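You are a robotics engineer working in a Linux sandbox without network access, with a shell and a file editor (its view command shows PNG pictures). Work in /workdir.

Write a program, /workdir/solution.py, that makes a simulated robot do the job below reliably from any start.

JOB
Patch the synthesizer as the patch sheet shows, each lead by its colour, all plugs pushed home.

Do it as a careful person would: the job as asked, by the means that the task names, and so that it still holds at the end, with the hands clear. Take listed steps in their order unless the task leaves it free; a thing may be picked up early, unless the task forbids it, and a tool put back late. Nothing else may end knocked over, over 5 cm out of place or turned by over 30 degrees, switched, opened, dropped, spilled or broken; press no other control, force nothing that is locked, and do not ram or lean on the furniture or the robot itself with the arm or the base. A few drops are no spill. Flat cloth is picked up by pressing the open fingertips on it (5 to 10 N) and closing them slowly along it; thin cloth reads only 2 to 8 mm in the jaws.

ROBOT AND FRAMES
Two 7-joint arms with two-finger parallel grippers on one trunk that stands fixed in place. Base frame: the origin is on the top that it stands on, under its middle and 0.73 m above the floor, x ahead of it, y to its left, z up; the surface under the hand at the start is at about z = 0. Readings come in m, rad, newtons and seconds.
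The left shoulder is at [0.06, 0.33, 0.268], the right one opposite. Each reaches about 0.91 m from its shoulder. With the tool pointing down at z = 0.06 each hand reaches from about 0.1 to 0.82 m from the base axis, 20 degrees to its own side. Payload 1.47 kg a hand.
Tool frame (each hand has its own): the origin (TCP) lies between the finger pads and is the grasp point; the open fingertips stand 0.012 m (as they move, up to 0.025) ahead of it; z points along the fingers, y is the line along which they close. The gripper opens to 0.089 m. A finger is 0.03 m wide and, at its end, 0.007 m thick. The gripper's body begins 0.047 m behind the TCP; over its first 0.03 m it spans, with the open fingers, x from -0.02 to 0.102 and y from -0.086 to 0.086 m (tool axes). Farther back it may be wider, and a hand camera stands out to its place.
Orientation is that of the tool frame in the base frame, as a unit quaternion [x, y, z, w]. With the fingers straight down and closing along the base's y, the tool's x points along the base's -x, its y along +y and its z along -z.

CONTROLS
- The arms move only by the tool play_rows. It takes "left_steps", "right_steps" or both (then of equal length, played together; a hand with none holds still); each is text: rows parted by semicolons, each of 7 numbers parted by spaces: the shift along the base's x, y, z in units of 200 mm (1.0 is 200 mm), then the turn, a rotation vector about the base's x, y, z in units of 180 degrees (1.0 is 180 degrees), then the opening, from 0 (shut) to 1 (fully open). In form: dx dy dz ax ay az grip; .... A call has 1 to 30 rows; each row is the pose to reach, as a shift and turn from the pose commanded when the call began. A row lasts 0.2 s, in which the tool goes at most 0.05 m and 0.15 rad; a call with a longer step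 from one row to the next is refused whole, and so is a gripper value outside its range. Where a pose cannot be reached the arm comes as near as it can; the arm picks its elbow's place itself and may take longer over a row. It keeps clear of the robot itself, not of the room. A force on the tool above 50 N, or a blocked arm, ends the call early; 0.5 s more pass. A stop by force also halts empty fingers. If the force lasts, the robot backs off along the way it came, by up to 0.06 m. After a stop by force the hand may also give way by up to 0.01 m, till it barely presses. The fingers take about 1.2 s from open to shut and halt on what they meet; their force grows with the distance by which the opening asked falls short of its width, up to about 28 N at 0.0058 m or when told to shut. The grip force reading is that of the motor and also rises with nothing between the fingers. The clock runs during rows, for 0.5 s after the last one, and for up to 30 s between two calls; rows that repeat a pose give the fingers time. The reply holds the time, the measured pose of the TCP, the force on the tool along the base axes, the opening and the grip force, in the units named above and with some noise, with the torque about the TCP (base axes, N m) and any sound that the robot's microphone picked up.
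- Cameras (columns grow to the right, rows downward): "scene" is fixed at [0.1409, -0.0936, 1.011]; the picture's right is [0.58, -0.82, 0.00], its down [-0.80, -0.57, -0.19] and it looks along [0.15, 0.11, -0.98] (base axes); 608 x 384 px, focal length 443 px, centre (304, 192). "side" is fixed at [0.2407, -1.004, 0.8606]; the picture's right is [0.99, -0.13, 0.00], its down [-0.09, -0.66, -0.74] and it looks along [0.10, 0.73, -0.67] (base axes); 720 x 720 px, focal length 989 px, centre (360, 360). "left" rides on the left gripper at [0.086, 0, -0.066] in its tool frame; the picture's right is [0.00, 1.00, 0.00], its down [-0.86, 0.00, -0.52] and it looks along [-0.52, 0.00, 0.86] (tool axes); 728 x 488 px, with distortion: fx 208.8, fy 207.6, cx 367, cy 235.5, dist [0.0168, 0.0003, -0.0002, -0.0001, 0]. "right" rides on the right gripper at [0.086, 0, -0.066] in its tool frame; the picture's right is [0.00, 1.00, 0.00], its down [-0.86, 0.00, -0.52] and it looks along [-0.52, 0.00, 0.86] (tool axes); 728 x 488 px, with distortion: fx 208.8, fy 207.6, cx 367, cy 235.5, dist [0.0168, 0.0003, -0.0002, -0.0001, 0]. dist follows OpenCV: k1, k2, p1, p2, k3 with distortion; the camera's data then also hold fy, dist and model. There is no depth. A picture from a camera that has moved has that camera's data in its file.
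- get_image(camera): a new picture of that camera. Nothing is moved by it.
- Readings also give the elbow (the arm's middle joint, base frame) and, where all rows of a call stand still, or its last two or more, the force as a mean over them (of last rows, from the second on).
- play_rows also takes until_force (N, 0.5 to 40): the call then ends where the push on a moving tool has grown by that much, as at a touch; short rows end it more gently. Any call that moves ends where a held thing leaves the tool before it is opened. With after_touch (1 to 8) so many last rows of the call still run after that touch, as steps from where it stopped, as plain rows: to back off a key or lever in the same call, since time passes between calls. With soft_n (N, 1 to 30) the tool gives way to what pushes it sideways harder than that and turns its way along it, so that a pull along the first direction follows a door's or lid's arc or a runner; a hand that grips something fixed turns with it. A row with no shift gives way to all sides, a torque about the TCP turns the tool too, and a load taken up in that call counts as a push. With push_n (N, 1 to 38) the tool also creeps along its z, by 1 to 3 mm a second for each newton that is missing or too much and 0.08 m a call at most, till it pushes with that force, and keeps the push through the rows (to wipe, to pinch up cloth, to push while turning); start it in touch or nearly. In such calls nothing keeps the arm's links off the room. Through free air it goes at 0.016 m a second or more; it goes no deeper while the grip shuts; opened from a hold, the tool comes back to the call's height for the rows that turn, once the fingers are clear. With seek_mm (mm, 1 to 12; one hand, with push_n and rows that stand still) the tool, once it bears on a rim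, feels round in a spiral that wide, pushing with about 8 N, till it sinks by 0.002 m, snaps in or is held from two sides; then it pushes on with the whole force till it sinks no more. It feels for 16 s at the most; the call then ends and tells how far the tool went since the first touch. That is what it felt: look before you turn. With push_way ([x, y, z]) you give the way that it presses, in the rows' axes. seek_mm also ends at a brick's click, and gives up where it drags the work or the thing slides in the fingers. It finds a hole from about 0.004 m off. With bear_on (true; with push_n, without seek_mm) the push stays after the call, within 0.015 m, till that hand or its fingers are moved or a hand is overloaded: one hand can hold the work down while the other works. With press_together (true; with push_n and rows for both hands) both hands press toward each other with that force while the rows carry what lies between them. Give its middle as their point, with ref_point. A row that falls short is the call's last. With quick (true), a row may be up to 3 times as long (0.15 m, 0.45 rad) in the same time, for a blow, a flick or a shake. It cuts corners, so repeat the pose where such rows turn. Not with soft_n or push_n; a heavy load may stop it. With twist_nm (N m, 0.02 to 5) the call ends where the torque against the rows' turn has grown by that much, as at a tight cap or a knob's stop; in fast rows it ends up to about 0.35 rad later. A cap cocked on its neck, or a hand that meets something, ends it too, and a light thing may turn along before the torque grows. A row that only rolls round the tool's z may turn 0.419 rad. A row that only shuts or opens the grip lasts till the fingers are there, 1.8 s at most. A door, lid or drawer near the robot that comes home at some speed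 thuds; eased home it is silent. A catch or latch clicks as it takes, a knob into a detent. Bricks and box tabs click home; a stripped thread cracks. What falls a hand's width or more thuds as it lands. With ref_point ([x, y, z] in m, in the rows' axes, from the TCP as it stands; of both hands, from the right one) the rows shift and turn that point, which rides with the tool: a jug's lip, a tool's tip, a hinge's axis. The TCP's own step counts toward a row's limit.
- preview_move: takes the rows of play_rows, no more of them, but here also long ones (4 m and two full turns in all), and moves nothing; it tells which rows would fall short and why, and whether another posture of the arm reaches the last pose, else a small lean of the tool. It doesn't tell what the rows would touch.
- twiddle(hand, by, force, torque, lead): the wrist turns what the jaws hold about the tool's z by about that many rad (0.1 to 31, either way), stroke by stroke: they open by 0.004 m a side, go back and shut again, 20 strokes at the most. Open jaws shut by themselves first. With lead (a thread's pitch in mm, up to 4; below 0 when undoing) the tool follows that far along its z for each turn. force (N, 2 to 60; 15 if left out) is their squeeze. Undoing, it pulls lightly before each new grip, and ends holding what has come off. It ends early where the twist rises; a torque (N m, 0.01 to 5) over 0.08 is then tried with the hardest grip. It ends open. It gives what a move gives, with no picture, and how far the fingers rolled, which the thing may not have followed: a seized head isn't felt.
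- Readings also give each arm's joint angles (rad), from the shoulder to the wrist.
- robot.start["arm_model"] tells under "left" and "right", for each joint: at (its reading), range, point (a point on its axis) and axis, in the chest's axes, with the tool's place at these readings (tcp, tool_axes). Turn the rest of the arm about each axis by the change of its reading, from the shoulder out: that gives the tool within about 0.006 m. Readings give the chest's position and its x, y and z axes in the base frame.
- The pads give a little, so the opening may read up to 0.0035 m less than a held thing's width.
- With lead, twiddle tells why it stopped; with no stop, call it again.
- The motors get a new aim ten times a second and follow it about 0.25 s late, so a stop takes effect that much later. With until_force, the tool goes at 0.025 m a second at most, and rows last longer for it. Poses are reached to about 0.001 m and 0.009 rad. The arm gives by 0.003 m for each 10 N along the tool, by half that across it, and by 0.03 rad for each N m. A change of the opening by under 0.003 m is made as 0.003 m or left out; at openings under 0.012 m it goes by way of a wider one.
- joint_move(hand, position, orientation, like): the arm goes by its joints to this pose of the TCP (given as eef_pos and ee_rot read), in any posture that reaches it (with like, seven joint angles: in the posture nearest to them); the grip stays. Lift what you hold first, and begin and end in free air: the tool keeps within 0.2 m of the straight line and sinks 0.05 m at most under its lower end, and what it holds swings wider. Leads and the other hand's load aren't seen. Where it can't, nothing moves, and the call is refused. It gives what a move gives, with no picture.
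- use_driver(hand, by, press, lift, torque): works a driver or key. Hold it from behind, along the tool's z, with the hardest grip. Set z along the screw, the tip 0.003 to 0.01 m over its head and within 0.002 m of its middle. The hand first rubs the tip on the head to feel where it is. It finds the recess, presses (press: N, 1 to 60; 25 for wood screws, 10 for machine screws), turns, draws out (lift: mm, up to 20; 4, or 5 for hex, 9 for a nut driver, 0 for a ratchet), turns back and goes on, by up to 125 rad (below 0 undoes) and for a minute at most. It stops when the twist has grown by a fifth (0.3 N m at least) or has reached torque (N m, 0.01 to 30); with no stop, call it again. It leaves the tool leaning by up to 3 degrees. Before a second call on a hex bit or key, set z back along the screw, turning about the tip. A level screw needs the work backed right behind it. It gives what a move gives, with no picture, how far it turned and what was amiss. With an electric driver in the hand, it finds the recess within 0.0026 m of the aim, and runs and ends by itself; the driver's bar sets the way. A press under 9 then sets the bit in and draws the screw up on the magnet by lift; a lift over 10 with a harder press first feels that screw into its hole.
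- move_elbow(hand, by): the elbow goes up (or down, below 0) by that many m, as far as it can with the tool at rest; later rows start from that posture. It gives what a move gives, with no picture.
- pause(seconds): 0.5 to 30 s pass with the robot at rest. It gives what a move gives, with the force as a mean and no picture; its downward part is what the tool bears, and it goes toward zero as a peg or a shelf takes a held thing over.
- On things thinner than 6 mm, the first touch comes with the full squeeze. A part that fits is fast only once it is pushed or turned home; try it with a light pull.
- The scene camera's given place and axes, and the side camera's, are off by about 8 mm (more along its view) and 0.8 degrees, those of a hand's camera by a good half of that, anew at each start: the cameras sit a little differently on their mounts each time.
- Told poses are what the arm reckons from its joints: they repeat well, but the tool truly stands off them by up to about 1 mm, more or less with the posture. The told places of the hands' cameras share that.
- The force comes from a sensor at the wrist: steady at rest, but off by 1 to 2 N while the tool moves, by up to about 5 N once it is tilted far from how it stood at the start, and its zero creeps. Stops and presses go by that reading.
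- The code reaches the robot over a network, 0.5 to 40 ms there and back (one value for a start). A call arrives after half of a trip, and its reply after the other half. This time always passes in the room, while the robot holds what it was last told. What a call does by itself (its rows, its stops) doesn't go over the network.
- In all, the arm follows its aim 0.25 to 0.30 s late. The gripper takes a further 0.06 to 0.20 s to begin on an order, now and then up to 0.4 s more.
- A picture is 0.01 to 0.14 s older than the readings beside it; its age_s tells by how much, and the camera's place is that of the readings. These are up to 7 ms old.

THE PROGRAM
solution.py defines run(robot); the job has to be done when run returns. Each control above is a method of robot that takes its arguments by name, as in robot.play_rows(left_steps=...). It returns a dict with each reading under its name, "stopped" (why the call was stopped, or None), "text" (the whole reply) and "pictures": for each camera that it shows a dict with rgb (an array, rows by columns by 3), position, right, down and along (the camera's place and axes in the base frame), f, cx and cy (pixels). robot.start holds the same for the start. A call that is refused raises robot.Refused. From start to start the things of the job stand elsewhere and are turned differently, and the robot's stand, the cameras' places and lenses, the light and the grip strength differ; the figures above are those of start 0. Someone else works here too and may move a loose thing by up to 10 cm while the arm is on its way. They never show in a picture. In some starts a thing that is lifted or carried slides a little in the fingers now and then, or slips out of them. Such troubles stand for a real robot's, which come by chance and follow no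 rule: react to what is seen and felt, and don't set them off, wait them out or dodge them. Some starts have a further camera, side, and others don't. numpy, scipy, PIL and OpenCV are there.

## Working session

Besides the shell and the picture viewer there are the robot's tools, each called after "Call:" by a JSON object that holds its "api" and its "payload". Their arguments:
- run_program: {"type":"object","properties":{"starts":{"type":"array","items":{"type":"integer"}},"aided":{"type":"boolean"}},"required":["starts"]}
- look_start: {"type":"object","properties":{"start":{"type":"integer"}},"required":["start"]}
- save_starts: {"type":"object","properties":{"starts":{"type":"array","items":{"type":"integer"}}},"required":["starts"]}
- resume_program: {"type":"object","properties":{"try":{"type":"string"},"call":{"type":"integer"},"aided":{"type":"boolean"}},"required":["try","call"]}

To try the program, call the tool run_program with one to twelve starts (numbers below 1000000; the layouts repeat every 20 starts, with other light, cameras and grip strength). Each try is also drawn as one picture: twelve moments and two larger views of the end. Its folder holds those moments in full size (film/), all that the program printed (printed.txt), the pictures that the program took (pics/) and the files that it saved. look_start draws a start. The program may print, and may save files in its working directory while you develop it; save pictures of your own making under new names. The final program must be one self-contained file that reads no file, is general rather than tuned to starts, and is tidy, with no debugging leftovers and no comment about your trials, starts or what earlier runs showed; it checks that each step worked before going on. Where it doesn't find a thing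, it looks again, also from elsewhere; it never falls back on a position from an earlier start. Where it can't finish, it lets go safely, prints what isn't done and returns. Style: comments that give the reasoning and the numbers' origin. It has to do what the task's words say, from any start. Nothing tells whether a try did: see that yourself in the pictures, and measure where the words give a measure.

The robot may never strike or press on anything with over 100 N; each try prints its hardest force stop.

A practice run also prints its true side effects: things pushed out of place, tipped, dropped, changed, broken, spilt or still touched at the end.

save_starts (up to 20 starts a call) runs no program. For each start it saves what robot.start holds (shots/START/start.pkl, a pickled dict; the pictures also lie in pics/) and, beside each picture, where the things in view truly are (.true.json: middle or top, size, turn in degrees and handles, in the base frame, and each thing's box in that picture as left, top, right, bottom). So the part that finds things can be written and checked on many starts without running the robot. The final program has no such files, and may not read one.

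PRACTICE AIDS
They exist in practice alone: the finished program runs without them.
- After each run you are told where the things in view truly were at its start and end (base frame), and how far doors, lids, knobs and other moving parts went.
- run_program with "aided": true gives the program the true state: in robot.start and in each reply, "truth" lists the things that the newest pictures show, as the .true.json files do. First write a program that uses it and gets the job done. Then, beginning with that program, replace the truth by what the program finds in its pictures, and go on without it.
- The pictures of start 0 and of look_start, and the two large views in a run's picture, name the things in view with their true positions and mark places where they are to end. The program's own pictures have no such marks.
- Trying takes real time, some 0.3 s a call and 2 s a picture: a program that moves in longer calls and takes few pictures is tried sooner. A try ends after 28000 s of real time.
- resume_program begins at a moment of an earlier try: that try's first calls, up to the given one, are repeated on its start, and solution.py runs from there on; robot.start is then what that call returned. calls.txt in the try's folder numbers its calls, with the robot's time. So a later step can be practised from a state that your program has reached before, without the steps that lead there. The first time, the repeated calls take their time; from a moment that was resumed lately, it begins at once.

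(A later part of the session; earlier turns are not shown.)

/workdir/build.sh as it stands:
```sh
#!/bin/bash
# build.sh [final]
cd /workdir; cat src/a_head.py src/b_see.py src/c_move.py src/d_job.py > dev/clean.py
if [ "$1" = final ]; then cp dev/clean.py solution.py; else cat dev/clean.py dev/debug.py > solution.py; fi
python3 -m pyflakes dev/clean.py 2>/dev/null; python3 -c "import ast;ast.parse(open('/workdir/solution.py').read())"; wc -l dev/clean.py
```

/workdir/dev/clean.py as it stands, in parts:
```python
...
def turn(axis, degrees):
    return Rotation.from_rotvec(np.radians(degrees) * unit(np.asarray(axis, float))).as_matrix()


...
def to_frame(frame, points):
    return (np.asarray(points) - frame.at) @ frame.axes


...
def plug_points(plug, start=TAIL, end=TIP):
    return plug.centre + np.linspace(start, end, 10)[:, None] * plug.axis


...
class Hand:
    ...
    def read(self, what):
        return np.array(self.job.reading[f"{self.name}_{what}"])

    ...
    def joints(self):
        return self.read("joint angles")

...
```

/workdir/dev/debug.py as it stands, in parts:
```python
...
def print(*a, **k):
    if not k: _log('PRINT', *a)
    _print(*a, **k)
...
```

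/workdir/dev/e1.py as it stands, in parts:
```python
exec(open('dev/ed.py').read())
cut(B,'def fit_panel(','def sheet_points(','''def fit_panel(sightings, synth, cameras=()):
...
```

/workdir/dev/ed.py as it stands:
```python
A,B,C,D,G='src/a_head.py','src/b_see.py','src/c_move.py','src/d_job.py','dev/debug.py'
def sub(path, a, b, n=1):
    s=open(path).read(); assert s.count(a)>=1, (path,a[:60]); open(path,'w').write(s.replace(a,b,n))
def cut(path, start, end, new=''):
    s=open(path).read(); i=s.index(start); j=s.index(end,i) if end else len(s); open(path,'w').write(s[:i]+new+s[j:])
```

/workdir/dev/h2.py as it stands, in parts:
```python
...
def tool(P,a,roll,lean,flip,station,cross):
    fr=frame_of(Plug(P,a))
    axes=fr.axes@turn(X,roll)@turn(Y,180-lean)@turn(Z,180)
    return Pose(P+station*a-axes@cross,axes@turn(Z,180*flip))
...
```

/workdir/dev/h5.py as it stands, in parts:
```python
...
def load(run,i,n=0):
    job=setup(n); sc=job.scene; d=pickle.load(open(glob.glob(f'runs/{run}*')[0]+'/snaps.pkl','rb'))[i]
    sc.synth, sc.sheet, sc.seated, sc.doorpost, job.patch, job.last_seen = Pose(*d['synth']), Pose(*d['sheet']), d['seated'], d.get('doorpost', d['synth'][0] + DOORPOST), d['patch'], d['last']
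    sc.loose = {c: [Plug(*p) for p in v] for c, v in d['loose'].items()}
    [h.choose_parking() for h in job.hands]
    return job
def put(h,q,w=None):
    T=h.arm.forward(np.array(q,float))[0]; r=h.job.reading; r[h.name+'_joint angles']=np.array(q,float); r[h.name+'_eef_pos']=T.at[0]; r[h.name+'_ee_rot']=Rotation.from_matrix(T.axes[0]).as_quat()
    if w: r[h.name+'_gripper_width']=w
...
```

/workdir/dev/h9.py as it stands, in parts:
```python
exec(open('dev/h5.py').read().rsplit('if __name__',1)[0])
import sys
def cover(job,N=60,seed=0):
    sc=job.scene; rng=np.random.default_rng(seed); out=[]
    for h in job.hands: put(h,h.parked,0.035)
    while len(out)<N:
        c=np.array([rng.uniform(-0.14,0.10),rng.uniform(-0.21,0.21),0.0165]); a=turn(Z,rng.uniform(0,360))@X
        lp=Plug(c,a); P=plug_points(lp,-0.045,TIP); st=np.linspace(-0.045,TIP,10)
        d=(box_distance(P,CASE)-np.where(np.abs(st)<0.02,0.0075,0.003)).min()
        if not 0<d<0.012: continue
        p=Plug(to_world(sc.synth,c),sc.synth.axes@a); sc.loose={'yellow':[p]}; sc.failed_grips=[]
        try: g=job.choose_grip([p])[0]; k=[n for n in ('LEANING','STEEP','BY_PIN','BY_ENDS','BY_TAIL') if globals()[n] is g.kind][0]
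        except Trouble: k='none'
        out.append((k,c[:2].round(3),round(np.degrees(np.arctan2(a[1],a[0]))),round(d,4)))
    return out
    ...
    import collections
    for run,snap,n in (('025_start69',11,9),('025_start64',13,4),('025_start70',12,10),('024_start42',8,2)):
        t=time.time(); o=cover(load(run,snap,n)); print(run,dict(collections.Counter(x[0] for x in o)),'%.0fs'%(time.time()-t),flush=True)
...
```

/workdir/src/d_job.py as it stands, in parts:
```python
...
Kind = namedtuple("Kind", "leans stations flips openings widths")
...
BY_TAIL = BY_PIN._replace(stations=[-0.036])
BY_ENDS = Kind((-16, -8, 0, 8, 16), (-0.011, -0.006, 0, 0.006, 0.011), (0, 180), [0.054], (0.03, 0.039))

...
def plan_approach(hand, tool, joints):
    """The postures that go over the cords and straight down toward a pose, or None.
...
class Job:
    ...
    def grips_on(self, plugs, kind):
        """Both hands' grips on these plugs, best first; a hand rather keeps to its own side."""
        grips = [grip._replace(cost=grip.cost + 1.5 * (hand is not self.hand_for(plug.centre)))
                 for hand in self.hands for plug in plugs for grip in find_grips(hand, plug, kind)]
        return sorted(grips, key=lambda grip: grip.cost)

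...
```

```bash
cd /workdir && python3 - <<'E'
exec(open('dev/ed.py').read())
cut(D,"BY_ENDS = Kind(","\n\nHOVER","BY_ENDS = Kind((-16, -8, 0, 8, 16), np.linspace(-0.015, 0.015, 9), (0, 180), [0.054], (0.03, 0.039))")
sub('dev/h9.py',"a=turn(Z,rng.uniform(0,360))@X","a=turn(Z,rng.integers(4)*90+rng.normal(0,8))@X")
sub('dev/h9.py',"if not 0<d<0.012","if not -0.002<d<0.003")
sub('dev/h9.py',"rng.uniform(-0.14,0.10)","rng.uniform(-0.14,0.14)")
E
./build.sh; cat > /tmp/t2.py <<'E'
exec(open('dev/h5.py').read().rsplit('if __name__',1)[0])
for run,snap,n in (('025_start69',11,9),('027',2,9),('027',3,9),('027',4,9),('027',6,9)):
  job=load(run,snap,n); sc=job.scene
  for h in job.hands: put(h,h.parked,0.035)
  p=sc.loose['yellow'][0]; print(p, to_frame(sc.synth,plug_points(p)[[0,-1]]))
  G=job.grips_on([p],BY_ENDS); print(len(G))
  for g in G[:2]: print('  ',g.hand.name,round(g.cost,2),g.opening,g.joints.round(2),g.tool.axes[:,0].round(2),g.held.centre,plan_approach(*g[:3]) is not None)
E
python3 /tmp/t2.py; OMP_NUM_THREADS=1 timeout 500 python3 dev/h9.py
```

```text
2114 dev/clean.py
Plug(centre=array([ 0.258, -0.172,  0.018]), axis=array([-0.972, -0.175, -0.154])) [[-0.03  -0.172  0.023]
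 [-0.107 -0.185  0.011]]
24
   left 2.42 0.054 [ 1.22  0.75 -0.    1.49 -0.05  1.18 -0.15] [ 0.17 -0.95 -0.28] [-0.014 -0.     0.029] False
   left 2.43 0.054 [ 1.22  0.61 -0.    1.73 -0.05  0.94 -0.28] [ 0.04 -0.99 -0.14] [-0.011  0.     0.027] True
Plug(centre=array([ 0.247, -0.166,  0.017]), axis=array([-0.989, -0.098, -0.114])) [[-0.038 -0.168  0.021]
 [-0.117 -0.175  0.012]]
5
   left 2.75 0.054 [ 1.26  0.7  -0.    1.57 -0.11  1.14 -0.3 ] [-0.04 -0.96 -0.28] [-0.014  0.     0.029] False
   left 3.33 0.054 [ 1.24  0.59 -0.    1.76 -0.06  0.92 -0.33] [-0.04 -0.99 -0.14] [-0.015  0.     0.027] True
Plug(centre=array([ 0.247, -0.166,  0.017]), axis=array([-0.988, -0.103, -0.112])) [[-0.039 -0.168  0.021]
 [-0.117 -0.175  0.012]]
5
   left 2.74 0.054 [ 1.26  0.7  -0.    1.57 -0.1   1.14 -0.29] [-0.03 -0.96 -0.28] [-0.014  0.     0.029] False
   left 3.24 0.054 [ 1.24  0.59 -0.    1.76 -0.06  0.92 -0.33] [-0.04 -0.99 -0.14] [-0.015  0.     0.027] True
Plug(centre=array([ 0.247, -0.166,  0.017]), axis=array([-0.99 , -0.103, -0.096])) [[-0.038 -0.168  0.02 ]
 [-0.117 -0.175  0.012]]
5
   left 2.74 0.054 [ 1.26  0.7  -0.    1.57 -0.1   1.14 -0.29] [-0.03 -0.96 -0.28] [-0.014  0.     0.029] False
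   left 3.31 0.054 [ 1.24  0.59 -0.    1.76 -0.06  0.92 -0.33] [-0.04 -0.99 -0.14] [-0.015  0.     0.027] True
Plug(centre=array([ 0.247, -0.167,  0.017]), axis=array([-0.989, -0.107, -0.102])) [[-0.038 -0.168  0.021]
 [-0.117 -0.176  0.012]]
5
   left 2.74 0.054 [ 1.26  0.7  -0.    1.56 -0.1   1.14 -0.29] [-0.03 -0.96 -0.28] [-0.014  0.     0.029] False
   left 3.12 0.054 [ 1.24  0.59 -0.    1.76 -0.06  0.92 -0.32] [-0.03 -0.99 -0.14] [-0.015  0.     0.027] True
025_start69 {'BY_PIN': 7, 'BY_ENDS': 43, 'STEEP': 10} 19s
025_start64 {'BY_PIN': 9, 'BY_ENDS': 41, 'STEEP': 10} 19s
025_start70 {'BY_PIN': 9, 'BY_ENDS': 41, 'STEEP': 10} 19s
024_start42 {'BY_PIN': 11, 'BY_ENDS': 39, 'STEEP': 9, 'BY_TAIL': 1} 67s
```

```bash
cd /workdir && ./rs 025_start69 10
```

```text
025_start69 clock 1386.0 [('688', 'joint_move')]
```

Call:
{"api": "resume_program", "payload": {"try": "025_start69", "call": 688, "aided": true}}

```text
start 69: the program ran to its end; ended at 1687 s after 164 calls; force stops 0; side effects: none; picture: runs/029_start69/film.png
truly, at the start (base frame, m): yellow synthesizer lead middle [0.363, -0.208, 0.013]; yellow synthesizer plug middle [0.222, -0.189, 0.017], turned -89.0 degrees; yellow synthesizer plug middle [0.223, -0.233, 0.017], turned -89.0 degrees; green synthesizer lead middle [0.353, 0.317, 0.013]; green synthesizer plug middle [0.212, 0.336, 0.017], turned -89.0 degrees; green synthesizer plug middle [0.213, 0.292, 0.017], turned -89.0 degrees; red synthesizer lead middle [0.365, -0.303, 0.013]; red synthesizer plug middle [0.224, -0.284, 0.017], turned -89.0 degrees; red synthesizer plug middle [0.225, -0.328, 0.017], turned -89.0 degrees; blue synthesizer lead middle [0.354, 0.222, 0.013]; blue synthesizer plug middle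 [0.214, 0.241, 0.017], turned -89.0 degrees; blue synthesizer plug middle [0.215, 0.197, 0.017], turned -89.0 degrees; patch sheet middle [0.595, 0.027, 0.133], turned -90.0 degrees; desktop synthesizer middle [0.314, 0.006, 0.045], turned -89.0 degrees; synthesizer kit board middle [0.314, 0.006, 0.005], turned -89.0 degrees
truly, at the end (base frame, m): yellow synthesizer lead middle [0.329, -0.036, 0.165]; yellow synthesizer plug middle [0.308, 0.081, 0.076], turned 112.0 degrees; yellow synthesizer plug middle [0.257, -0.12, 0.076], turned -164.0 degrees; green synthesizer lead middle [0.343, -0.035, 0.156]; green synthesizer plug middle [0.255, -0.02, 0.076], turned 171.0 degrees; green synthesizer plug middle [0.312, -0.119, 0.076], turned -109.0 degrees; red synthesizer lead middle [0.337, 0.081, 0.131]; red synthesizer plug middle [0.31, -0.019, 0.076], turned -88.0 degrees; red synthesizer plug middle [0.252, 0.13, 0.076], turned 31.0 degrees; blue synthesizer lead middle [0.343, 0.049, 0.15]; blue synthesizer plug middle [0.307, 0.131, 0.076], turned 62.0 degrees; blue synthesizer plug middle [0.254, 0.03, 0.076], turned -28.0 degrees
[]
```

```bash
cd /workdir && ./sm 029 | cut -c1-200 | head -8; ./sg 029 0 "." 200 | awk '/choose_grip/{p=1} p' | sed -E 's/q \[[^]]*\]//' | sed -n '2p;10,30p'; ./rs 027 1
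```

```text
== 029_start69
0@1386 yellow g-l draw_out 
1@1454 yellow g-l regrip OUT1 s ssnap inspect "[]" END 
<- choose_grip 0.2s left c[ 0.2498 -0.1732 0.0157] ax[-0.973 -0.178 -0.148] open 0.054 cost 6.58 held [-0.0147 0. 0.0271] [ 0.99 -0. -0.14] 
play_ l #20 t1424 [0.2612, -0.1896, 0.0712]  F [-0.3, -0.8, 0.6] w 0.0541 4 
view 4 left [ 0.265 -0.287 0.126]
<- fit_plug 0.1s ([4], 'yellow', 'c[ 0.2466 -0.1732 0.0157] ax[-0.972 -0.18 -0.148]', [[1.0, 0.96]])
play_ l #21 t1426 [0.261, -0.1899, 0.0611]  F [-0.2, -0.8, 0.7] w 0.0541 3 
play_ l #22 t1429 [0.2617, -0.1904, 0.0391]  F [0.0, -0.6, 3.3] w 0.0541 3 
play_ l #23 t1430 [0.262, -0.1918, 0.0412]  F [0.0, -1.1, 6.2] w 0.0378 
<- take 9.5s c[ 0.2613 -0.18 0.0165] ax[ 0.042 -0.999 0. ]
TRUTH [('y', [0.253, -0.174, 0.017], -112.0, 82), ('y', [0.257, -0.12, 0.076], -164.0, 0)]
draw_out yellow
play_ l #24 t1435 [0.2089, -0.2198, 0.0596]  F [-0.4, -1.0, 0.0] w 0.0378 3.5 
play_ l #25 t1437 [0.1929, -0.2316, 0.0633]  F [-0.4, -0.8, 0.2] w 0.0378 3.5 
play_ l #26 t1440 [0.1932, -0.2316, 0.0413]  F [-0.3, -0.9, 0.9] w 0.0378 3 [r14 TOUCH']
play_ l #27 t1442 [0.1932, -0.2316, 0.0412]  F [-0.3, -0.8, 0.6] w 0.0518 
play_ l #28 t1446 [0.1994, -0.2224, 0.1397]  F [-0.4, -0.7, 0.3] w 0.0518 3 
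play_ l #29 t1451 [0.2064, -0.2107, 0.2388]  F [-0.4, -0.9, 0.3] w 0.0518 3 
play_ l #30 t1455 [0.2132, -0.2009, 0.3115]  F [-0.3, -0.8, 0.5] w 0.0518 3 
TRUTH [('y', [0.184, -0.21, 0.017], 172.0, 85), ('y', [0.257, -0.12, 0.076], -164.0, 0)]
027_start69 clock 1448.5 [('724', 'play_rows')]
```

Call:
{"api": "resume_program", "payload": {"try": "027_start69", "call": 724, "aided": true}}

```text
start 69: the program ran to its end; ended at 1824 s after 214 calls; force stops 0; side effects: none; picture: runs/030_start69/film.png
truly, at the start (base frame, m): yellow synthesizer lead middle [0.363, -0.208, 0.013]; yellow synthesizer plug middle [0.222, -0.189, 0.017], turned -89.0 degrees; yellow synthesizer plug middle [0.223, -0.233, 0.017], turned -89.0 degrees; green synthesizer lead middle [0.353, 0.317, 0.013]; green synthesizer plug middle [0.212, 0.336, 0.017], turned -89.0 degrees; green synthesizer plug middle [0.213, 0.292, 0.017], turned -89.0 degrees; red synthesizer lead middle [0.365, -0.303, 0.013]; red synthesizer plug middle [0.224, -0.284, 0.017], turned -89.0 degrees; red synthesizer plug middle [0.225, -0.328, 0.017], turned -89.0 degrees; blue synthesizer lead middle [0.354, 0.222, 0.013]; blue synthesizer plug middle [0.214, 0.241, 0.017], turned -89.0 degrees; blue synthesizer plug middle [0.215, 0.197, 0.017], turned -89.0 degrees; patch sheet middle [0.595, 0.027, 0.133], turned -90.0 degrees; desktop synthesizer middle [0.314, 0.006, 0.045], turned -89.0 degrees; synthesizer kit board middle [0.314, 0.006, 0.005], turned -89.0 degrees
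truly, at the end (base frame, m): yellow synthesizer lead middle [0.228, 0.009, 0.15]; yellow synthesizer plug middle [0.308, 0.081, 0.076], turned -124.0 degrees; yellow synthesizer plug middle [0.257, -0.12, 0.076], turned -164.0 degrees; green synthesizer lead middle [0.344, -0.038, 0.16]; green synthesizer plug middle [0.255, -0.02, 0.076], turned 171.0 degrees; green synthesizer plug middle [0.312, -0.119, 0.076], turned -109.0 degrees; red synthesizer lead middle [0.336, 0.08, 0.132]; red synthesizer plug middle [0.31, -0.019, 0.076], turned -88.0 degrees; red synthesizer plug middle [0.252, 0.13, 0.076], turned 31.0 degrees; blue synthesizer lead middle [0.336, 0.052, 0.17]; blue synthesizer plug middle [0.307, 0.131, 0.076], turned 62.0 degrees; blue synthesizer plug middle [0.254, 0.03, 0.076], turned -28.0 degrees
[]
```

```bash
cd /workdir && ./sm 030 | cut -c1-200 | head -8; ./sg 030 0 "." 200 | awk '/choose_grip/{p=1} p' | sed -E 's/q \[[^]]*\]//' | sed -n '2p;10,26p'
```

```text
== 030_start69
0@1448 yellow g-l draw_out 
1@1538 yellow g-l draw_out 
2@1611 yellow g-l regrip OUT1 s s push_home snap inspect "[]" END 
<- choose_grip 0.2s left c[ 0.2382 -0.1669 0.0162] ax[-0.99 -0.107 -0.096] open 0.054 cost 7.29 held [-0.0147 0. 0.0271] [ 0.99 -0. -0.14] 
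play_ l #31 t1507 [0.2474, -0.1844, 0.0715]  F [-0.3, -0.7, 0.6] w 0.0541 4 
view 4 left [ 0.245 -0.282 0.126]
<- fit_plug 0.1s ([4], 'yellow', 'c[ 0.2343 -0.1686 0.0162] ax[-0.985 -0.147 -0.096]', [[1.0, 0.95]])
play_ l #32 t1509 [0.2482, -0.1846, 0.0616]  F [-0.4, -0.7, 0.8] w 0.0541 3 
play_ l #33 t1512 [0.2486, -0.1855, 0.0395]  F [-0.4, -0.5, 1.5] w 0.0541 3 [r13 TOUCH']
play_ l #34 t1513 [0.2486, -0.1857, 0.0403]  F [-0.4, -0.6, 0.7] w 0.0541 
play_ l #35 t1515 [0.2477, -0.1883, 0.0421]  F [-1.3, -4.2, 2.3] w 0.0381 
play_ l #36 t1516 [0.2478, -0.1884, 0.042]  F [-0.5, -0.9, 1.3] w 0.0381 4 [r6 TOUCH']
<- take 13.3s c[ 0.2483 -0.1746 0.0164] ax[-0.036 -0.999 -0.001]
TRUTH [('y', [0.241, -0.172, 0.017], 136.0, 82), ('y', [0.257, -0.12, 0.076], -164.0, 0)]
draw_out yellow
play_ l #37 t1521 [0.2913, -0.2137, 0.0638]  F [-0.7, -0.6, 0.5] w 0.0381 3.5 
play_ l #38 t1524 [0.2911, -0.2131, 0.0421]  F [-0.5, -1.2, 1.1] w 0.0381 3 [r13 TOUCH']
play_ l #39 t1525 [0.2911, -0.2132, 0.0421]  F [-0.6, -1.0, 0.8] w 0.0515 
play_ l #40 t1530 [0.2911, -0.2133, 0.1403]  F [-0.6, -0.9, 0.7] w 0.0515 3 
play_ l #41 t1535 [0.2907, -0.2135, 0.2381]  F [-0.4, -0.8, 0.6] w 0.0515 3 
play_ l #42 t1538 [0.2914, -0.2129, 0.3117]  F [-0.3, -0.6, 0.5] w 0.0515 3 
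```

```bash
cd /workdir && sed -i 's/\[0.054\], (0.03, 0.039))/[0.054], (0.03, 0.042))/' src/d_job.py && ./build.sh && grep -c "_RESUME = None" solution.py
```

```text
2114 dev/clean.py
1
```

Call:
{"api": "run_program", "payload": {"starts": [90,89,84,87,82,85]}}

```text
start 90: the program ran to its end; ended at 1587 s after 791 calls; force stops 0; side effects: none; picture: runs/031_start90/film.png
truly, at the start (base frame, m): yellow synthesizer lead middle [0.364, -0.238, 0.013]; yellow synthesizer plug middle [0.224, -0.216, 0.017], turned -90.0 degrees; yellow synthesizer plug middle [0.224, -0.26, 0.017], turned -90.0 degrees; green synthesizer lead middle [0.364, 0.287, 0.013]; green synthesizer plug middle [0.223, 0.309, 0.017], turned -90.0 degrees; green synthesizer plug middle [0.223, 0.265, 0.017], turned -90.0 degrees; red synthesizer lead middle [0.364, -0.333, 0.013]; red synthesizer plug middle [0.224, -0.311, 0.017], turned -90.0 degrees; red synthesizer plug middle [0.224, -0.355, 0.017], turned -90.0 degrees; blue synthesizer lead middle [0.364, 0.192, 0.013]; blue synthesizer plug middle [0.223, 0.214, 0.017], turned -90.0 degrees; blue synthesizer plug middle [0.223, 0.17, 0.017], turned -90.0 degrees; desktop synthesizer middle [0.32, -0.023, 0.045], turned -90.0 degrees; patch sheet middle [0.595, -0.023, 0.133], turned -90.0 degrees; synthesizer kit board middle [0.32, -0.023, 0.005], turned -90.0 degrees
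truly, at the end (base frame, m): yellow synthesizer lead middle [0.244, -0.033, 0.178]; yellow synthesizer plug middle [0.315, 0.052, 0.076], turned -89.0 degrees; yellow synthesizer plug middle [0.26, -0.148, 0.076], turned -131.0 degrees; green synthesizer lead middle [0.355, -0.082, 0.134]; green synthesizer plug middle [0.315, -0.148, 0.076], turned -128.0 degrees; green synthesizer plug middle [0.26, -0.048, 0.076], turned -19.0 degrees; red synthesizer lead middle [0.336, 0.053, 0.167]; red synthesizer plug middle [0.315, -0.047, 0.076], turned -88.0 degrees; red synthesizer plug middle [0.26, 0.102, 0.076], turned 28.0 degrees; blue synthesizer lead middle [0.325, 0.003, 0.115]; blue synthesizer plug middle [0.315, 0.102, 0.076], turned 101.0 degrees; blue synthesizer plug middle [0.26, 0.002, 0.076], turned -105.0 degrees
All four leads are patched.

start 89: the program ran to its end; ended at 1484 s after 738 calls; force stops 0; side effects: none; picture: runs/031_start89/film.png
truly, at the start (base frame, m): yellow synthesizer lead middle [0.363, -0.208, 0.013]; yellow synthesizer plug middle [0.222, -0.189, 0.017], turned -89.0 degrees; yellow synthesizer plug middle [0.223, -0.233, 0.017], turned -89.0 degrees; green synthesizer lead middle [0.353, 0.317, 0.013]; green synthesizer plug middle [0.212, 0.336, 0.017], turned -89.0 degrees; green synthesizer plug middle [0.213, 0.292, 0.017], turned -89.0 degrees; red synthesizer lead middle [0.365, -0.303, 0.013]; red synthesizer plug middle [0.224, -0.284, 0.017], turned -89.0 degrees; red synthesizer plug middle [0.225, -0.328, 0.017], turned -89.0 degrees; blue synthesizer lead middle [0.354, 0.222, 0.013]; blue synthesizer plug middle [0.214, 0.241, 0.017], turned -89.0 degrees; blue synthesizer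 plug middle [0.215, 0.197, 0.017], turned -89.0 degrees; desktop synthesizer middle [0.314, 0.006, 0.045], turned -89.0 degrees; patch sheet middle [0.595, 0.027, 0.133], turned -90.0 degrees; synthesizer kit board middle [0.314, 0.006, 0.005], turned -89.0 degrees
truly, at the end (base frame, m): yellow synthesizer lead middle [0.328, -0.03, 0.135]; yellow synthesizer plug middle [0.308, 0.081, 0.076], turned 112.0 degrees; yellow synthesizer plug middle [0.257, -0.12, 0.076], turned -162.0 degrees; green synthesizer lead middle [0.349, -0.06, 0.115]; green synthesizer plug middle [0.312, -0.119, 0.076], turned -152.0 degrees; green synthesizer plug middle [0.255, -0.02, 0.076], turned -26.0 degrees; red synthesizer lead middle [0.334, 0.089, 0.123]; red synthesizer plug middle [0.31, -0.019, 0.076], turned -83.0 degrees; red synthesizer plug middle [0.252, 0.13, 0.076], turned 25.0 degrees; blue synthesizer lead middle [0.343, 0.051, 0.136]; blue synthesizer plug middle [0.307, 0.131, 0.076], turned 71.0 degrees; blue synthesizer plug middle [0.254, 0.03, 0.076], turned -31.0 degrees
The right hand is held back on its way up.
All four leads are patched.

start 84: the program ran to its end; ended at 1758 s after 914 calls; force stops 0; side effects: none; picture: runs/031_start84/film.png
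truly, at the start (base frame, m): yellow synthesizer lead middle [0.416, -0.201, 0.013]; yellow synthesizer plug middle [0.275, -0.179, 0.017], turned -90.0 degrees; yellow synthesizer plug middle [0.276, -0.223, 0.017], turned -90.0 degrees; green synthesizer lead middle [0.414, 0.324, 0.013]; green synthesizer plug middle [0.273, 0.346, 0.017], turned -90.0 degrees; green synthesizer plug middle [0.274, 0.302, 0.017], turned -90.0 degrees; red synthesizer lead middle [0.417, -0.295, 0.013]; red synthesizer plug middle [0.276, -0.274, 0.017], turned -90.0 degrees; red synthesizer plug middle [0.276, -0.318, 0.017], turned -90.0 degrees; blue synthesizer lead middle [0.414, 0.23, 0.013]; blue synthesizer plug middle [0.274, 0.251, 0.017], turned -90.0 degrees; blue synthesizer plug middle [0.274, 0.207, 0.017], turned -90.0 degrees; desktop synthesizer middle [0.371, 0.014, 0.045], turned -90.0 degrees; synthesizer kit board middle [0.371, 0.014, 0.005], turned -90.0 degrees; patch sheet middle [0.645, 0.027, 0.133], turned -90.0 degrees
truly, at the end (base frame, m): yellow synthesizer lead middle [0.383, -0.001, 0.126]; yellow synthesizer plug middle [0.365, 0.089, 0.076], turned -132.0 degrees; yellow synthesizer plug middle [0.311, -0.111, 0.076], turned -127.0 degrees; green synthesizer lead middle [0.398, -0.036, 0.116]; green synthesizer plug middle [0.366, -0.111, 0.076], turned -113.0 degrees; green synthesizer plug middle [0.311, -0.011, 0.076], turned -142.0 degrees; red synthesizer lead middle [0.394, 0.081, 0.109]; red synthesizer plug middle [0.366, -0.011, 0.076], turned -77.0 degrees; red synthesizer plug middle [0.311, 0.139, 0.076], turned 8.0 degrees; blue synthesizer lead middle [0.397, 0.067, 0.11]; blue synthesizer plug middle [0.311, 0.039,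 0.076], turned -72.0 degrees; blue synthesizer plug middle [0.365, 0.139, 0.076], turned -6.0 degrees
Trouble: the right arm finds no way for the plug.
The green plug did not find its jack.
The right hand is held back on its way up.
All four leads are patched.

start 87: the program ran to its end; ended at 1540 s after 772 calls; force stops 0; side effects: none; picture: runs/031_start87/film.png
truly, at the start (base frame, m): yellow synthesizer lead middle [0.408, -0.218, 0.013]; yellow synthesizer plug middle [0.267, -0.203, 0.017], turned -87.0 degrees; yellow synthesizer plug middle [0.269, -0.247, 0.017], turned -87.0 degrees; green synthesizer lead middle [0.382, 0.306, 0.013]; green synthesizer plug middle [0.241, 0.322, 0.017], turned -87.0 degrees; green synthesizer plug middle [0.243, 0.278, 0.017], turned -87.0 degrees; red synthesizer lead middle [0.413, -0.312, 0.013]; red synthesizer plug middle [0.271, -0.298, 0.017], turned -87.0 degrees; red synthesizer plug middle [0.273, -0.342, 0.017], turned -87.0 degrees; blue synthesizer lead middle [0.387, 0.212, 0.013]; blue synthesizer plug middle [0.245, 0.227, 0.017], turned -87.0 degrees; blue synthesizer plug middle [0.248, 0.183, 0.017], turned -87.0 degrees; desktop synthesizer middle [0.353, -0.005, 0.045], turned -87.0 degrees; synthesizer kit board middle [0.353, -0.005, 0.005], turned -87.0 degrees; patch sheet middle [0.645, -0.012, 0.133], turned -90.0 degrees
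truly, at the end (base frame, m): yellow synthesizer lead middle [0.274, -0.009, 0.142]; yellow synthesizer plug middle [0.344, 0.07, 0.076], turned -83.0 degrees; yellow synthesizer plug middle [0.299, -0.133, 0.076], turned -120.0 degrees; green synthesizer lead middle [0.39, -0.076, 0.12]; green synthesizer plug middle [0.354, -0.13, 0.076], turned -129.0 degrees; green synthesizer plug middle [0.295, -0.033, 0.076], turned -37.0 degrees; red synthesizer lead middle [0.377, 0.06, 0.131]; red synthesizer plug middle [0.349, -0.03, 0.076], turned -78.0 degrees; red synthesizer plug middle [0.287, 0.117, 0.076], turned 3.0 degrees; blue synthesizer lead middle [0.383, 0.04, 0.137]; blue synthesizer plug middle [0.292, 0.017, 0.076], turned -107.0 degrees; blue synthesizer plug middle [0.342, 0.12, 0.076], turned -16.0 degrees
Trouble: the right hand did not close on the plug.
All four leads are patched.

start 82: the program ran to its end; ended at 1684 s after 840 calls; force stops 0; side effects: none; picture: runs/031_start82/film.png
truly, at the start (base frame, m): yellow synthesizer lead middle [0.414, -0.296, 0.013]; yellow synthesizer plug middle [0.273, -0.274, 0.017], turned -90.0 degrees; yellow synthesizer plug middle [0.274, -0.318, 0.017], turned -90.0 degrees; green synthesizer lead middle [0.41, 0.229, 0.013]; green synthesizer plug middle [0.269, 0.251, 0.017], turned -90.0 degrees; green synthesizer plug middle [0.27, 0.207, 0.017], turned -90.0 degrees; red synthesizer lead middle [0.415, -0.39, 0.013]; red synthesizer plug middle [0.274, -0.369, 0.017], turned -90.0 degrees; red synthesizer plug middle [0.274, -0.413, 0.017], turned -90.0 degrees; blue synthesizer lead middle [0.411, 0.135, 0.013]; blue synthesizer plug middle [0.27, 0.156,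 0.017], turned -90.0 degrees; blue synthesizer plug middle [0.27, 0.112, 0.017], turned -90.0 degrees; desktop synthesizer middle [0.368, -0.081, 0.045], turned -90.0 degrees; patch sheet middle [0.649, -0.054, 0.133], turned -90.0 degrees; synthesizer kit board middle [0.368, -0.081, 0.005], turned -90.0 degrees
truly, at the end (base frame, m): yellow synthesizer lead middle [0.387, -0.115, 0.155]; yellow synthesizer plug middle [0.363, -0.006, 0.076], turned -133.0 degrees; yellow synthesizer plug middle [0.309, -0.206, 0.076], turned -151.0 degrees; green synthesizer lead middle [0.332, -0.15, 0.21]; green synthesizer plug middle [0.364, -0.205, 0.076], turned 55.0 degrees; green synthesizer plug middle [0.308, -0.106, 0.076], turned -111.0 degrees; red synthesizer lead middle [0.368, -0.023, 0.114]; red synthesizer plug middle [0.363, -0.106, 0.076], turned 103.0 degrees; red synthesizer plug middle [0.307, 0.044, 0.076], turned 15.0 degrees; blue synthesizer lead middle [0.377, -0.056, 0.114]; blue synthesizer plug middle [0.362, 0.044, 0.076], turned -158.0 degrees; blue synthesizer plug middle [0.308, -0.056, 0.076], turned -65.0 degrees
Trouble: the plug slipped out of the grip.
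All four leads are patched.

start 85: the program ran to its end; ended at 1506 s after 768 calls; force stops 0; side effects: none; picture: runs/031_start85/film.png
truly, at the start (base frame, m): yellow synthesizer lead middle [0.364, -0.188, 0.013]; yellow synthesizer plug middle [0.224, -0.166, 0.017], turned -90.0 degrees; yellow synthesizer plug middle [0.224, -0.21, 0.017], turned -90.0 degrees; green synthesizer lead middle [0.364, 0.337, 0.013]; green synthesizer plug middle [0.223, 0.359, 0.017], turned -90.0 degrees; green synthesizer plug middle [0.223, 0.315, 0.017], turned -90.0 degrees; red synthesizer lead middle [0.364, -0.283, 0.013]; red synthesizer plug middle [0.224, -0.261, 0.017], turned -90.0 degrees; red synthesizer plug middle [0.224, -0.305, 0.017], turned -90.0 degrees; blue synthesizer lead middle [0.364, 0.242, 0.013]; blue synthesizer plug middle [0.223, 0.264, 0.017], turned -90.0 degrees; blue synthesizer plug middle [0.223, 0.22, 0.017], turned -90.0 degrees; desktop synthesizer middle [0.319, 0.027, 0.045], turned -90.0 degrees; synthesizer kit board middle [0.319, 0.027, 0.005], turned -90.0 degrees; patch sheet middle [0.593, 0.039, 0.133], turned -90.0 degrees
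truly, at the end (base frame, m): yellow synthesizer lead middle [0.341, -0.012, 0.129]; yellow synthesizer plug middle [0.315, 0.102, 0.076], turned 123.0 degrees; yellow synthesizer plug middle [0.26, -0.098, 0.076], turned -121.0 degrees; green synthesizer lead middle [0.354, -0.045, 0.118]; green synthesizer plug middle [0.315, -0.098, 0.076], turned -152.0 degrees; green synthesizer plug middle [0.26, 0.002, 0.076], turned -27.0 degrees; red synthesizer lead middle [0.344, 0.102, 0.124]; red synthesizer plug middle [0.315, 0.002, 0.076], turned -78.0 degrees; red synthesizer plug middle [0.26, 0.152, 0.076], turned 20.0 degrees; blue synthesizer lead middle [0.272, 0.115, 0.205]; blue synthesizer plug middle [0.315, 0.152, 0.076], turned 81.0 degrees; blue synthesizer plug middle [0.26, 0.052, 0.076], turned 151.0 degrees
All four leads are patched.
```

```bash
cd /workdir; ./sm 031 | cut -c1-220
```

```text
== 031_start82
0@99 red d-r OUT3 s x push_home snap 
1@231 red g-r regrip IN0 s s push_home snap 
2@401 green d-r IN3 s ssnap 
3@519 green g-l regrip OUT5 s ssnap 
4@694 blue d-r  t783 the held thing left the tool "Trouble: the plug slipped out of the grip." 
5@796 blue d-r OUT0 s x push_home snap 
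6@922 blue g-l draw_out 
7@992 blue g-l regrip IN2 s ssnap 
8@1242 yellow d-r IN5 s ssnap 
9@1345 yellow g-r draw_out 
10@1437 yellow g-r regrip OUT1 s x push_home snap inspect "All four leads are patched." END 
== 031_start84
0@74 red d-r OUT3 s ssnap 
1@177 red g-r regrip IN0 s ssnap 
2@339 green g-r regrip "Trouble: the right arm finds no way for the plug." lay_down 
3@456 green g-l regrip IN3 s ssnap 
4@631 green g-l regrip OUT5 "The green plug did not find its jack." regrip OUT5 s ssnap 
5@980 blue d-l IN2 s ssnap 
6@1106 blue g-r regrip OUT0 s x push_home snap "The right hand is held back on its way up." 
7@1297 yellow d-r IN5 s ssnap 
8@1404 yellow g-l draw_out 
9@1479 yellow g-r draw_out 
10@1554 yellow g-r regrip OUT1 s ssnap inspect "All four leads are patched." END 
== 031_start85
0@78 red d-r OUT3 s x push_home snap 
1@205 red g-r regrip IN0 s ssnap 
2@382 green d-l IN3 s ssnap 
3@502 green g-l regrip OUT5 s ssnap 
4@665 blue d-l OUT0 s x push_home snap 
5@830 blue g-r draw_out 
6@904 blue g-r regrip IN2 s ssnap 
7@1083 yellow d-r IN5 s ssnap 
8@1202 yellow g-l draw_out 
9@1282 yellow g-l regrip OUT1 s s push_home snap inspect "All four leads are patched." END 
== 031_start87
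0@86 red d-r OUT3 s x push_home snap 
1@205 red g-r regrip IN0 s s push_home snap 
2@380 green d-l IN3 s ssnap 
3@500 green g-l regrip OUT5 s x push_home snap 
4@693 blue d-l IN2 s ssnap 
5@822 blue g-r regrip OUT0 s ssnap 
6@1005 yellow d-r IN5 s ssnap 
7@1116 yellow g-l draw_out 
8@1185 yellow g-r "Trouble: the right hand did not close on the plug." 
9@1244 yellow g-l draw_out 
10@1318 yellow g-r regrip OUT1 s ssnap inspect "All four leads are patched." END 
== 031_start89
0@83 red d-r OUT3 s ssnap 
1@194 red g-r regrip IN0 s x push_home snap 
2@382 green d-l IN3 s ssnap 
3@512 green g-l regrip OUT5 s ssnap 
4@682 blue d-l OUT0 s ssnap 
5@816 blue g-r draw_out 
6@895 blue g-l regrip IN2 s ssnap 
7@1078 yellow d-r IN5 s ssnap "The right hand is held back on its way up." 
8@1196 yellow g-l draw_out 
9@1268 yellow g-l regrip OUT1 s ssnap inspect "All four leads are patched." END 
== 031_start90
0@81 red d-r OUT3 s ssnap 
1@183 red g-r regrip IN0 s ssnap 
2@358 green d-l IN3 s ssnap 
3@489 green g-l regrip OUT5 s x push_home snap 
4@672 blue d-r OUT0 s x push_home snap 
5@822 blue g-r draw_out 
6@896 blue g-l regrip IN2 s ssnap 
7@1079 yellow d-r IN5 s ssnap 
8@1194 yellow g-l draw_out 
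9@1263 yellow g-l  t1320 the held thing left the tool draw_out 
10@1343 yellow g-r regrip OUT1 s x push_home snap inspect "All four leads are patched." END 
```

```bash
cd /workdir; ls; wc -l src/*.py solution.py; cat build.sh; ls runs 2>/dev/null | tail -20
```

```text
build.sh
dev
lg
mine
mont.py
pics
pk
rs
runs
sg
shots
sm
solution.py
src
start0
   139 src/a_head.py
   407 src/b_see.py
   644 src/c_move.py
   924 src/d_job.py
  2211 solution.py
  4325 total
#!/bin/bash
# build.sh [final]
cd /workdir; cat src/a_head.py src/b_see.py src/c_move.py src/d_job.py > dev/clean.py
if [ "$1" = final ]; then cp dev/clean.py solution.py; else cat dev/clean.py dev/debug.py > solution.py; fi
python3 -m pyflakes dev/clean.py 2>/dev/null; python3 -c "import ast;ast.parse(open('/workdir/solution.py').read())"; wc -l dev/clean.py
025_start68
025_start69
025_start70
025_start71
026_start2
026_start4
026_start5
026_start69
026_start7
026_start70
027_start69
028_start4
029_start69
030_start69
031_start82
031_start84
031_start85
031_start87
031_start89
031_start90
```

```bash
cd /workdir; cat src/a_head.py
```

```text
"""Patch a desktop synthesizer as its patch sheet shows.

The hand cameras find the panel, calibrate themselves on its jack rings and read the sheet.
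A lead's first plug is taken by its barrel with the hand leaning over the cord, so that it can be
stood upright over its jack. A plug that lies too awkwardly for that, as the second one mostly
does, is taken as it lies; the other hand then holds its pin while the fingers swing in line
with it. The tip feels for the jack, and the plug is pushed until it is heard to snap home.
At the end the cameras check that every plug stands in its jack at the height of home.

Lengths are in metres, forces in newtons, and angles in degrees except for the joints'.
"""
import contextlib
import functools
import itertools
from collections import namedtuple

import cv2
import numpy as np
from scipy.optimize import least_squares
from scipy.spatial.transform import Rotation

X, Y, Z = np.eye(3)
RANDOM = np.random.default_rng(0)
DOWN = np.diag([-1.0, 1.0, -1.0])  # the tool's axes with the fingers straight down

# The things, as measured in rectified pictures. The synthesizer's frame has its origin on the
# bench under the middle of the case, with x away from the robot and y to the left.
BOARD_Z, PANEL_Z = 0.009, 0.0665
BOARD = ((-0.160, -0.370, -0.1), (0.160, 0.370, BOARD_Z))
DOORPOST = (-0.256, 0.5, 0)  # where the wall at the bench's left end gives way to a doorway
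ROOM_DEPTH = 0.62            # from there to the framed boards on the wall behind the bench
CASE = ((-0.098, -0.164, -0.1), (0.098, 0.164, PANEL_Z))
CHEEKS = (((-0.098, 0.150, -0.1), (0.098, 0.164, 0.070)),
          ((-0.098, -0.164, -0.1), (0.098, -0.150, 0.070)))
KNOBS = ((0.036, -0.137, 0.0), (0.060, 0.137, 0.081))
ROWS = {"OUT": -0.006, "IN": -0.061}
JACKS = {(row, column): np.array([x, 0.125 - 0.05 * column, PANEL_Z])
         for row, x in ROWS.items() for column in range(6)}
RING = (0.0040, 0.0086)  # inner and outer radius of the bright ring round a jack

# The sheet leans back by 60 degrees and draws the six modules in the panel's own order.
SHEET_WIDTH, SHEET_LENGTH, SHEET_LEAN = 0.42, 0.304, 60
SHEET_PITCH, SHEET_ROWS, SHEET_HEADER = 0.0645, {"OUT": 0.1746, "IN": 0.124}, 0.254

# A plug, along its axis from the middle of its coloured barrel toward the tip.
TAIL, SHOULDER, COLLAR, TIP = -0.0305, -0.0165, 0.0185, 0.0485
BARREL_RADIUS, PIN_RADIUS = 0.0075, 0.0032
HOME_Z = PANEL_Z + COLLAR  # the barrel's middle once the collar is down on the jack
# Most cords of seated plugs arch up to 0.17 m, but between two plugs a loop can stand 0.28 m high.
OVER_PLUGS, OVER_CORDS, OVER_LOOPS = 0.125, 0.195, 0.285
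# How far apart a lead's two tails may be taken: its 0.42 m, less the bends round the fingers.
LEASH = 0.32
TUG = 3.5  # over the force reading's noise in motion, and a third of what drags the synthesizer

# Each lead's hue with its tolerance, and the saturation that tells it from the most similar
# things near by (the wall and the board's rim for yellow, the bench mat for green). In the
# hand's shadow the light is warmer, which takes green down to a hue of about 104.
COLOURS = {"red": (358, 14, 0.47), "yellow": (49, 11, 0.54),
           "green": (126, 31, 0.42), "blue": (226, 24, 0.40)}

Plug = namedtuple("Plug", "centre axis")  # the barrel's middle, and the way the tip points
Pose = namedtuple("Pose", "at axes")      # a frame's origin and its axes as columns

# A hand camera's nominal place in its tool frame (right, down and along as columns).
CAMERA = Pose(np.array([0.086, 0, -0.066]),
              np.array([[0, 1, 0], [-0.856, 0, -0.517], [-0.517, 0, 0.856]]).T)


class Trouble(Exception):
    """A step did not work; the caller may look again and retry."""


class Refusal(Trouble):
    """The robot would not make a move, and has stayed where it was."""


def unit(v):
    return v / np.linalg.norm(v, axis=-1, keepdims=True)


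def turn(axis, degrees):
    return Rotation.from_rotvec(np.radians(degrees) * unit(np.asarray(axis, float))).as_matrix()


def angle_between(a, b):
    return np.degrees(np.arccos(np.clip(np.sum(unit(a) * unit(b), axis=-1), -1, 1)))


def turn_between(a, b):
    """The rotation vector (rad) that takes the axes a to the axes b."""
    return Rotation.from_matrix(b @ a.T).as_rotvec()


def to_world(frame, points):
    return np.asarray(points) @ frame.axes.T + frame.at


def to_frame(frame, points):
    return (np.asarray(points) - frame.at) @ frame.axes


def box_corners(box):
    return np.array(list(itertools.product(*zip(*box))))


def box_distance(points, box):
    low, high = np.array(box)
    beyond = np.maximum(low - points, points - high)
    return np.linalg.norm(np.maximum(beyond, 0), axis=-1) + np.minimum(beyond.max(axis=-1), 0)


def segment_distance(points, a, b):
    share = np.clip((points - a) @ (b - a) / np.sum((b - a) ** 2), 0, 1)
    return np.linalg.norm(points - a - share[..., None] * (b - a), axis=-1)


def plug_points(plug, start=TAIL, end=TIP):
    return plug.centre + np.linspace(start, end, 10)[:, None] * plug.axis


def gripper_boxes(opening):
    """The gripper's outline in the tool frame, measured in side views; the fingertips first."""
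    w = opening / 2
    finger = [((-0.0155, w, 0.012), (0.0155, w + 0.007, 0.025)),
              ((-0.0155, w, -0.018), (0.0155, w + 0.0135, 0.012)),
              ((-0.012, w, -0.030), (0.012, w + 0.022, -0.018)),
              ((-0.012, w, -0.038), (0.012, w + 0.036, -0.030)),
              ((-0.012, w, -0.075), (0.012, w + 0.050, -0.038))]
    boxes = []
    for (x0, y0, z0), (x1, y1, z1) in finger:
        boxes += [((x0, y0, z0), (x1, y1, z1)), ((x0, -y1, z0), (x1, -y0, z1))]
    return boxes + [((-0.026, -0.040, -0.075), (0.026, 0.040, -0.050)),   # palm
                    ((-0.038, -0.052, -0.158), (0.038, 0.052, -0.075)),   # body
                    ((-0.038, -0.038, -0.200), (0.038, 0.038, -0.158)),   # flange
                    ((-0.057, -0.017, -0.122), (-0.035, 0.017, -0.084)),  # box on the body
                    ((0.035, -0.013, -0.130), (0.085, 0.013, -0.090)),    # camera bracket
                    ((0.076, -0.013, -0.100), (0.108, 0.013, -0.068))]    # camera
```

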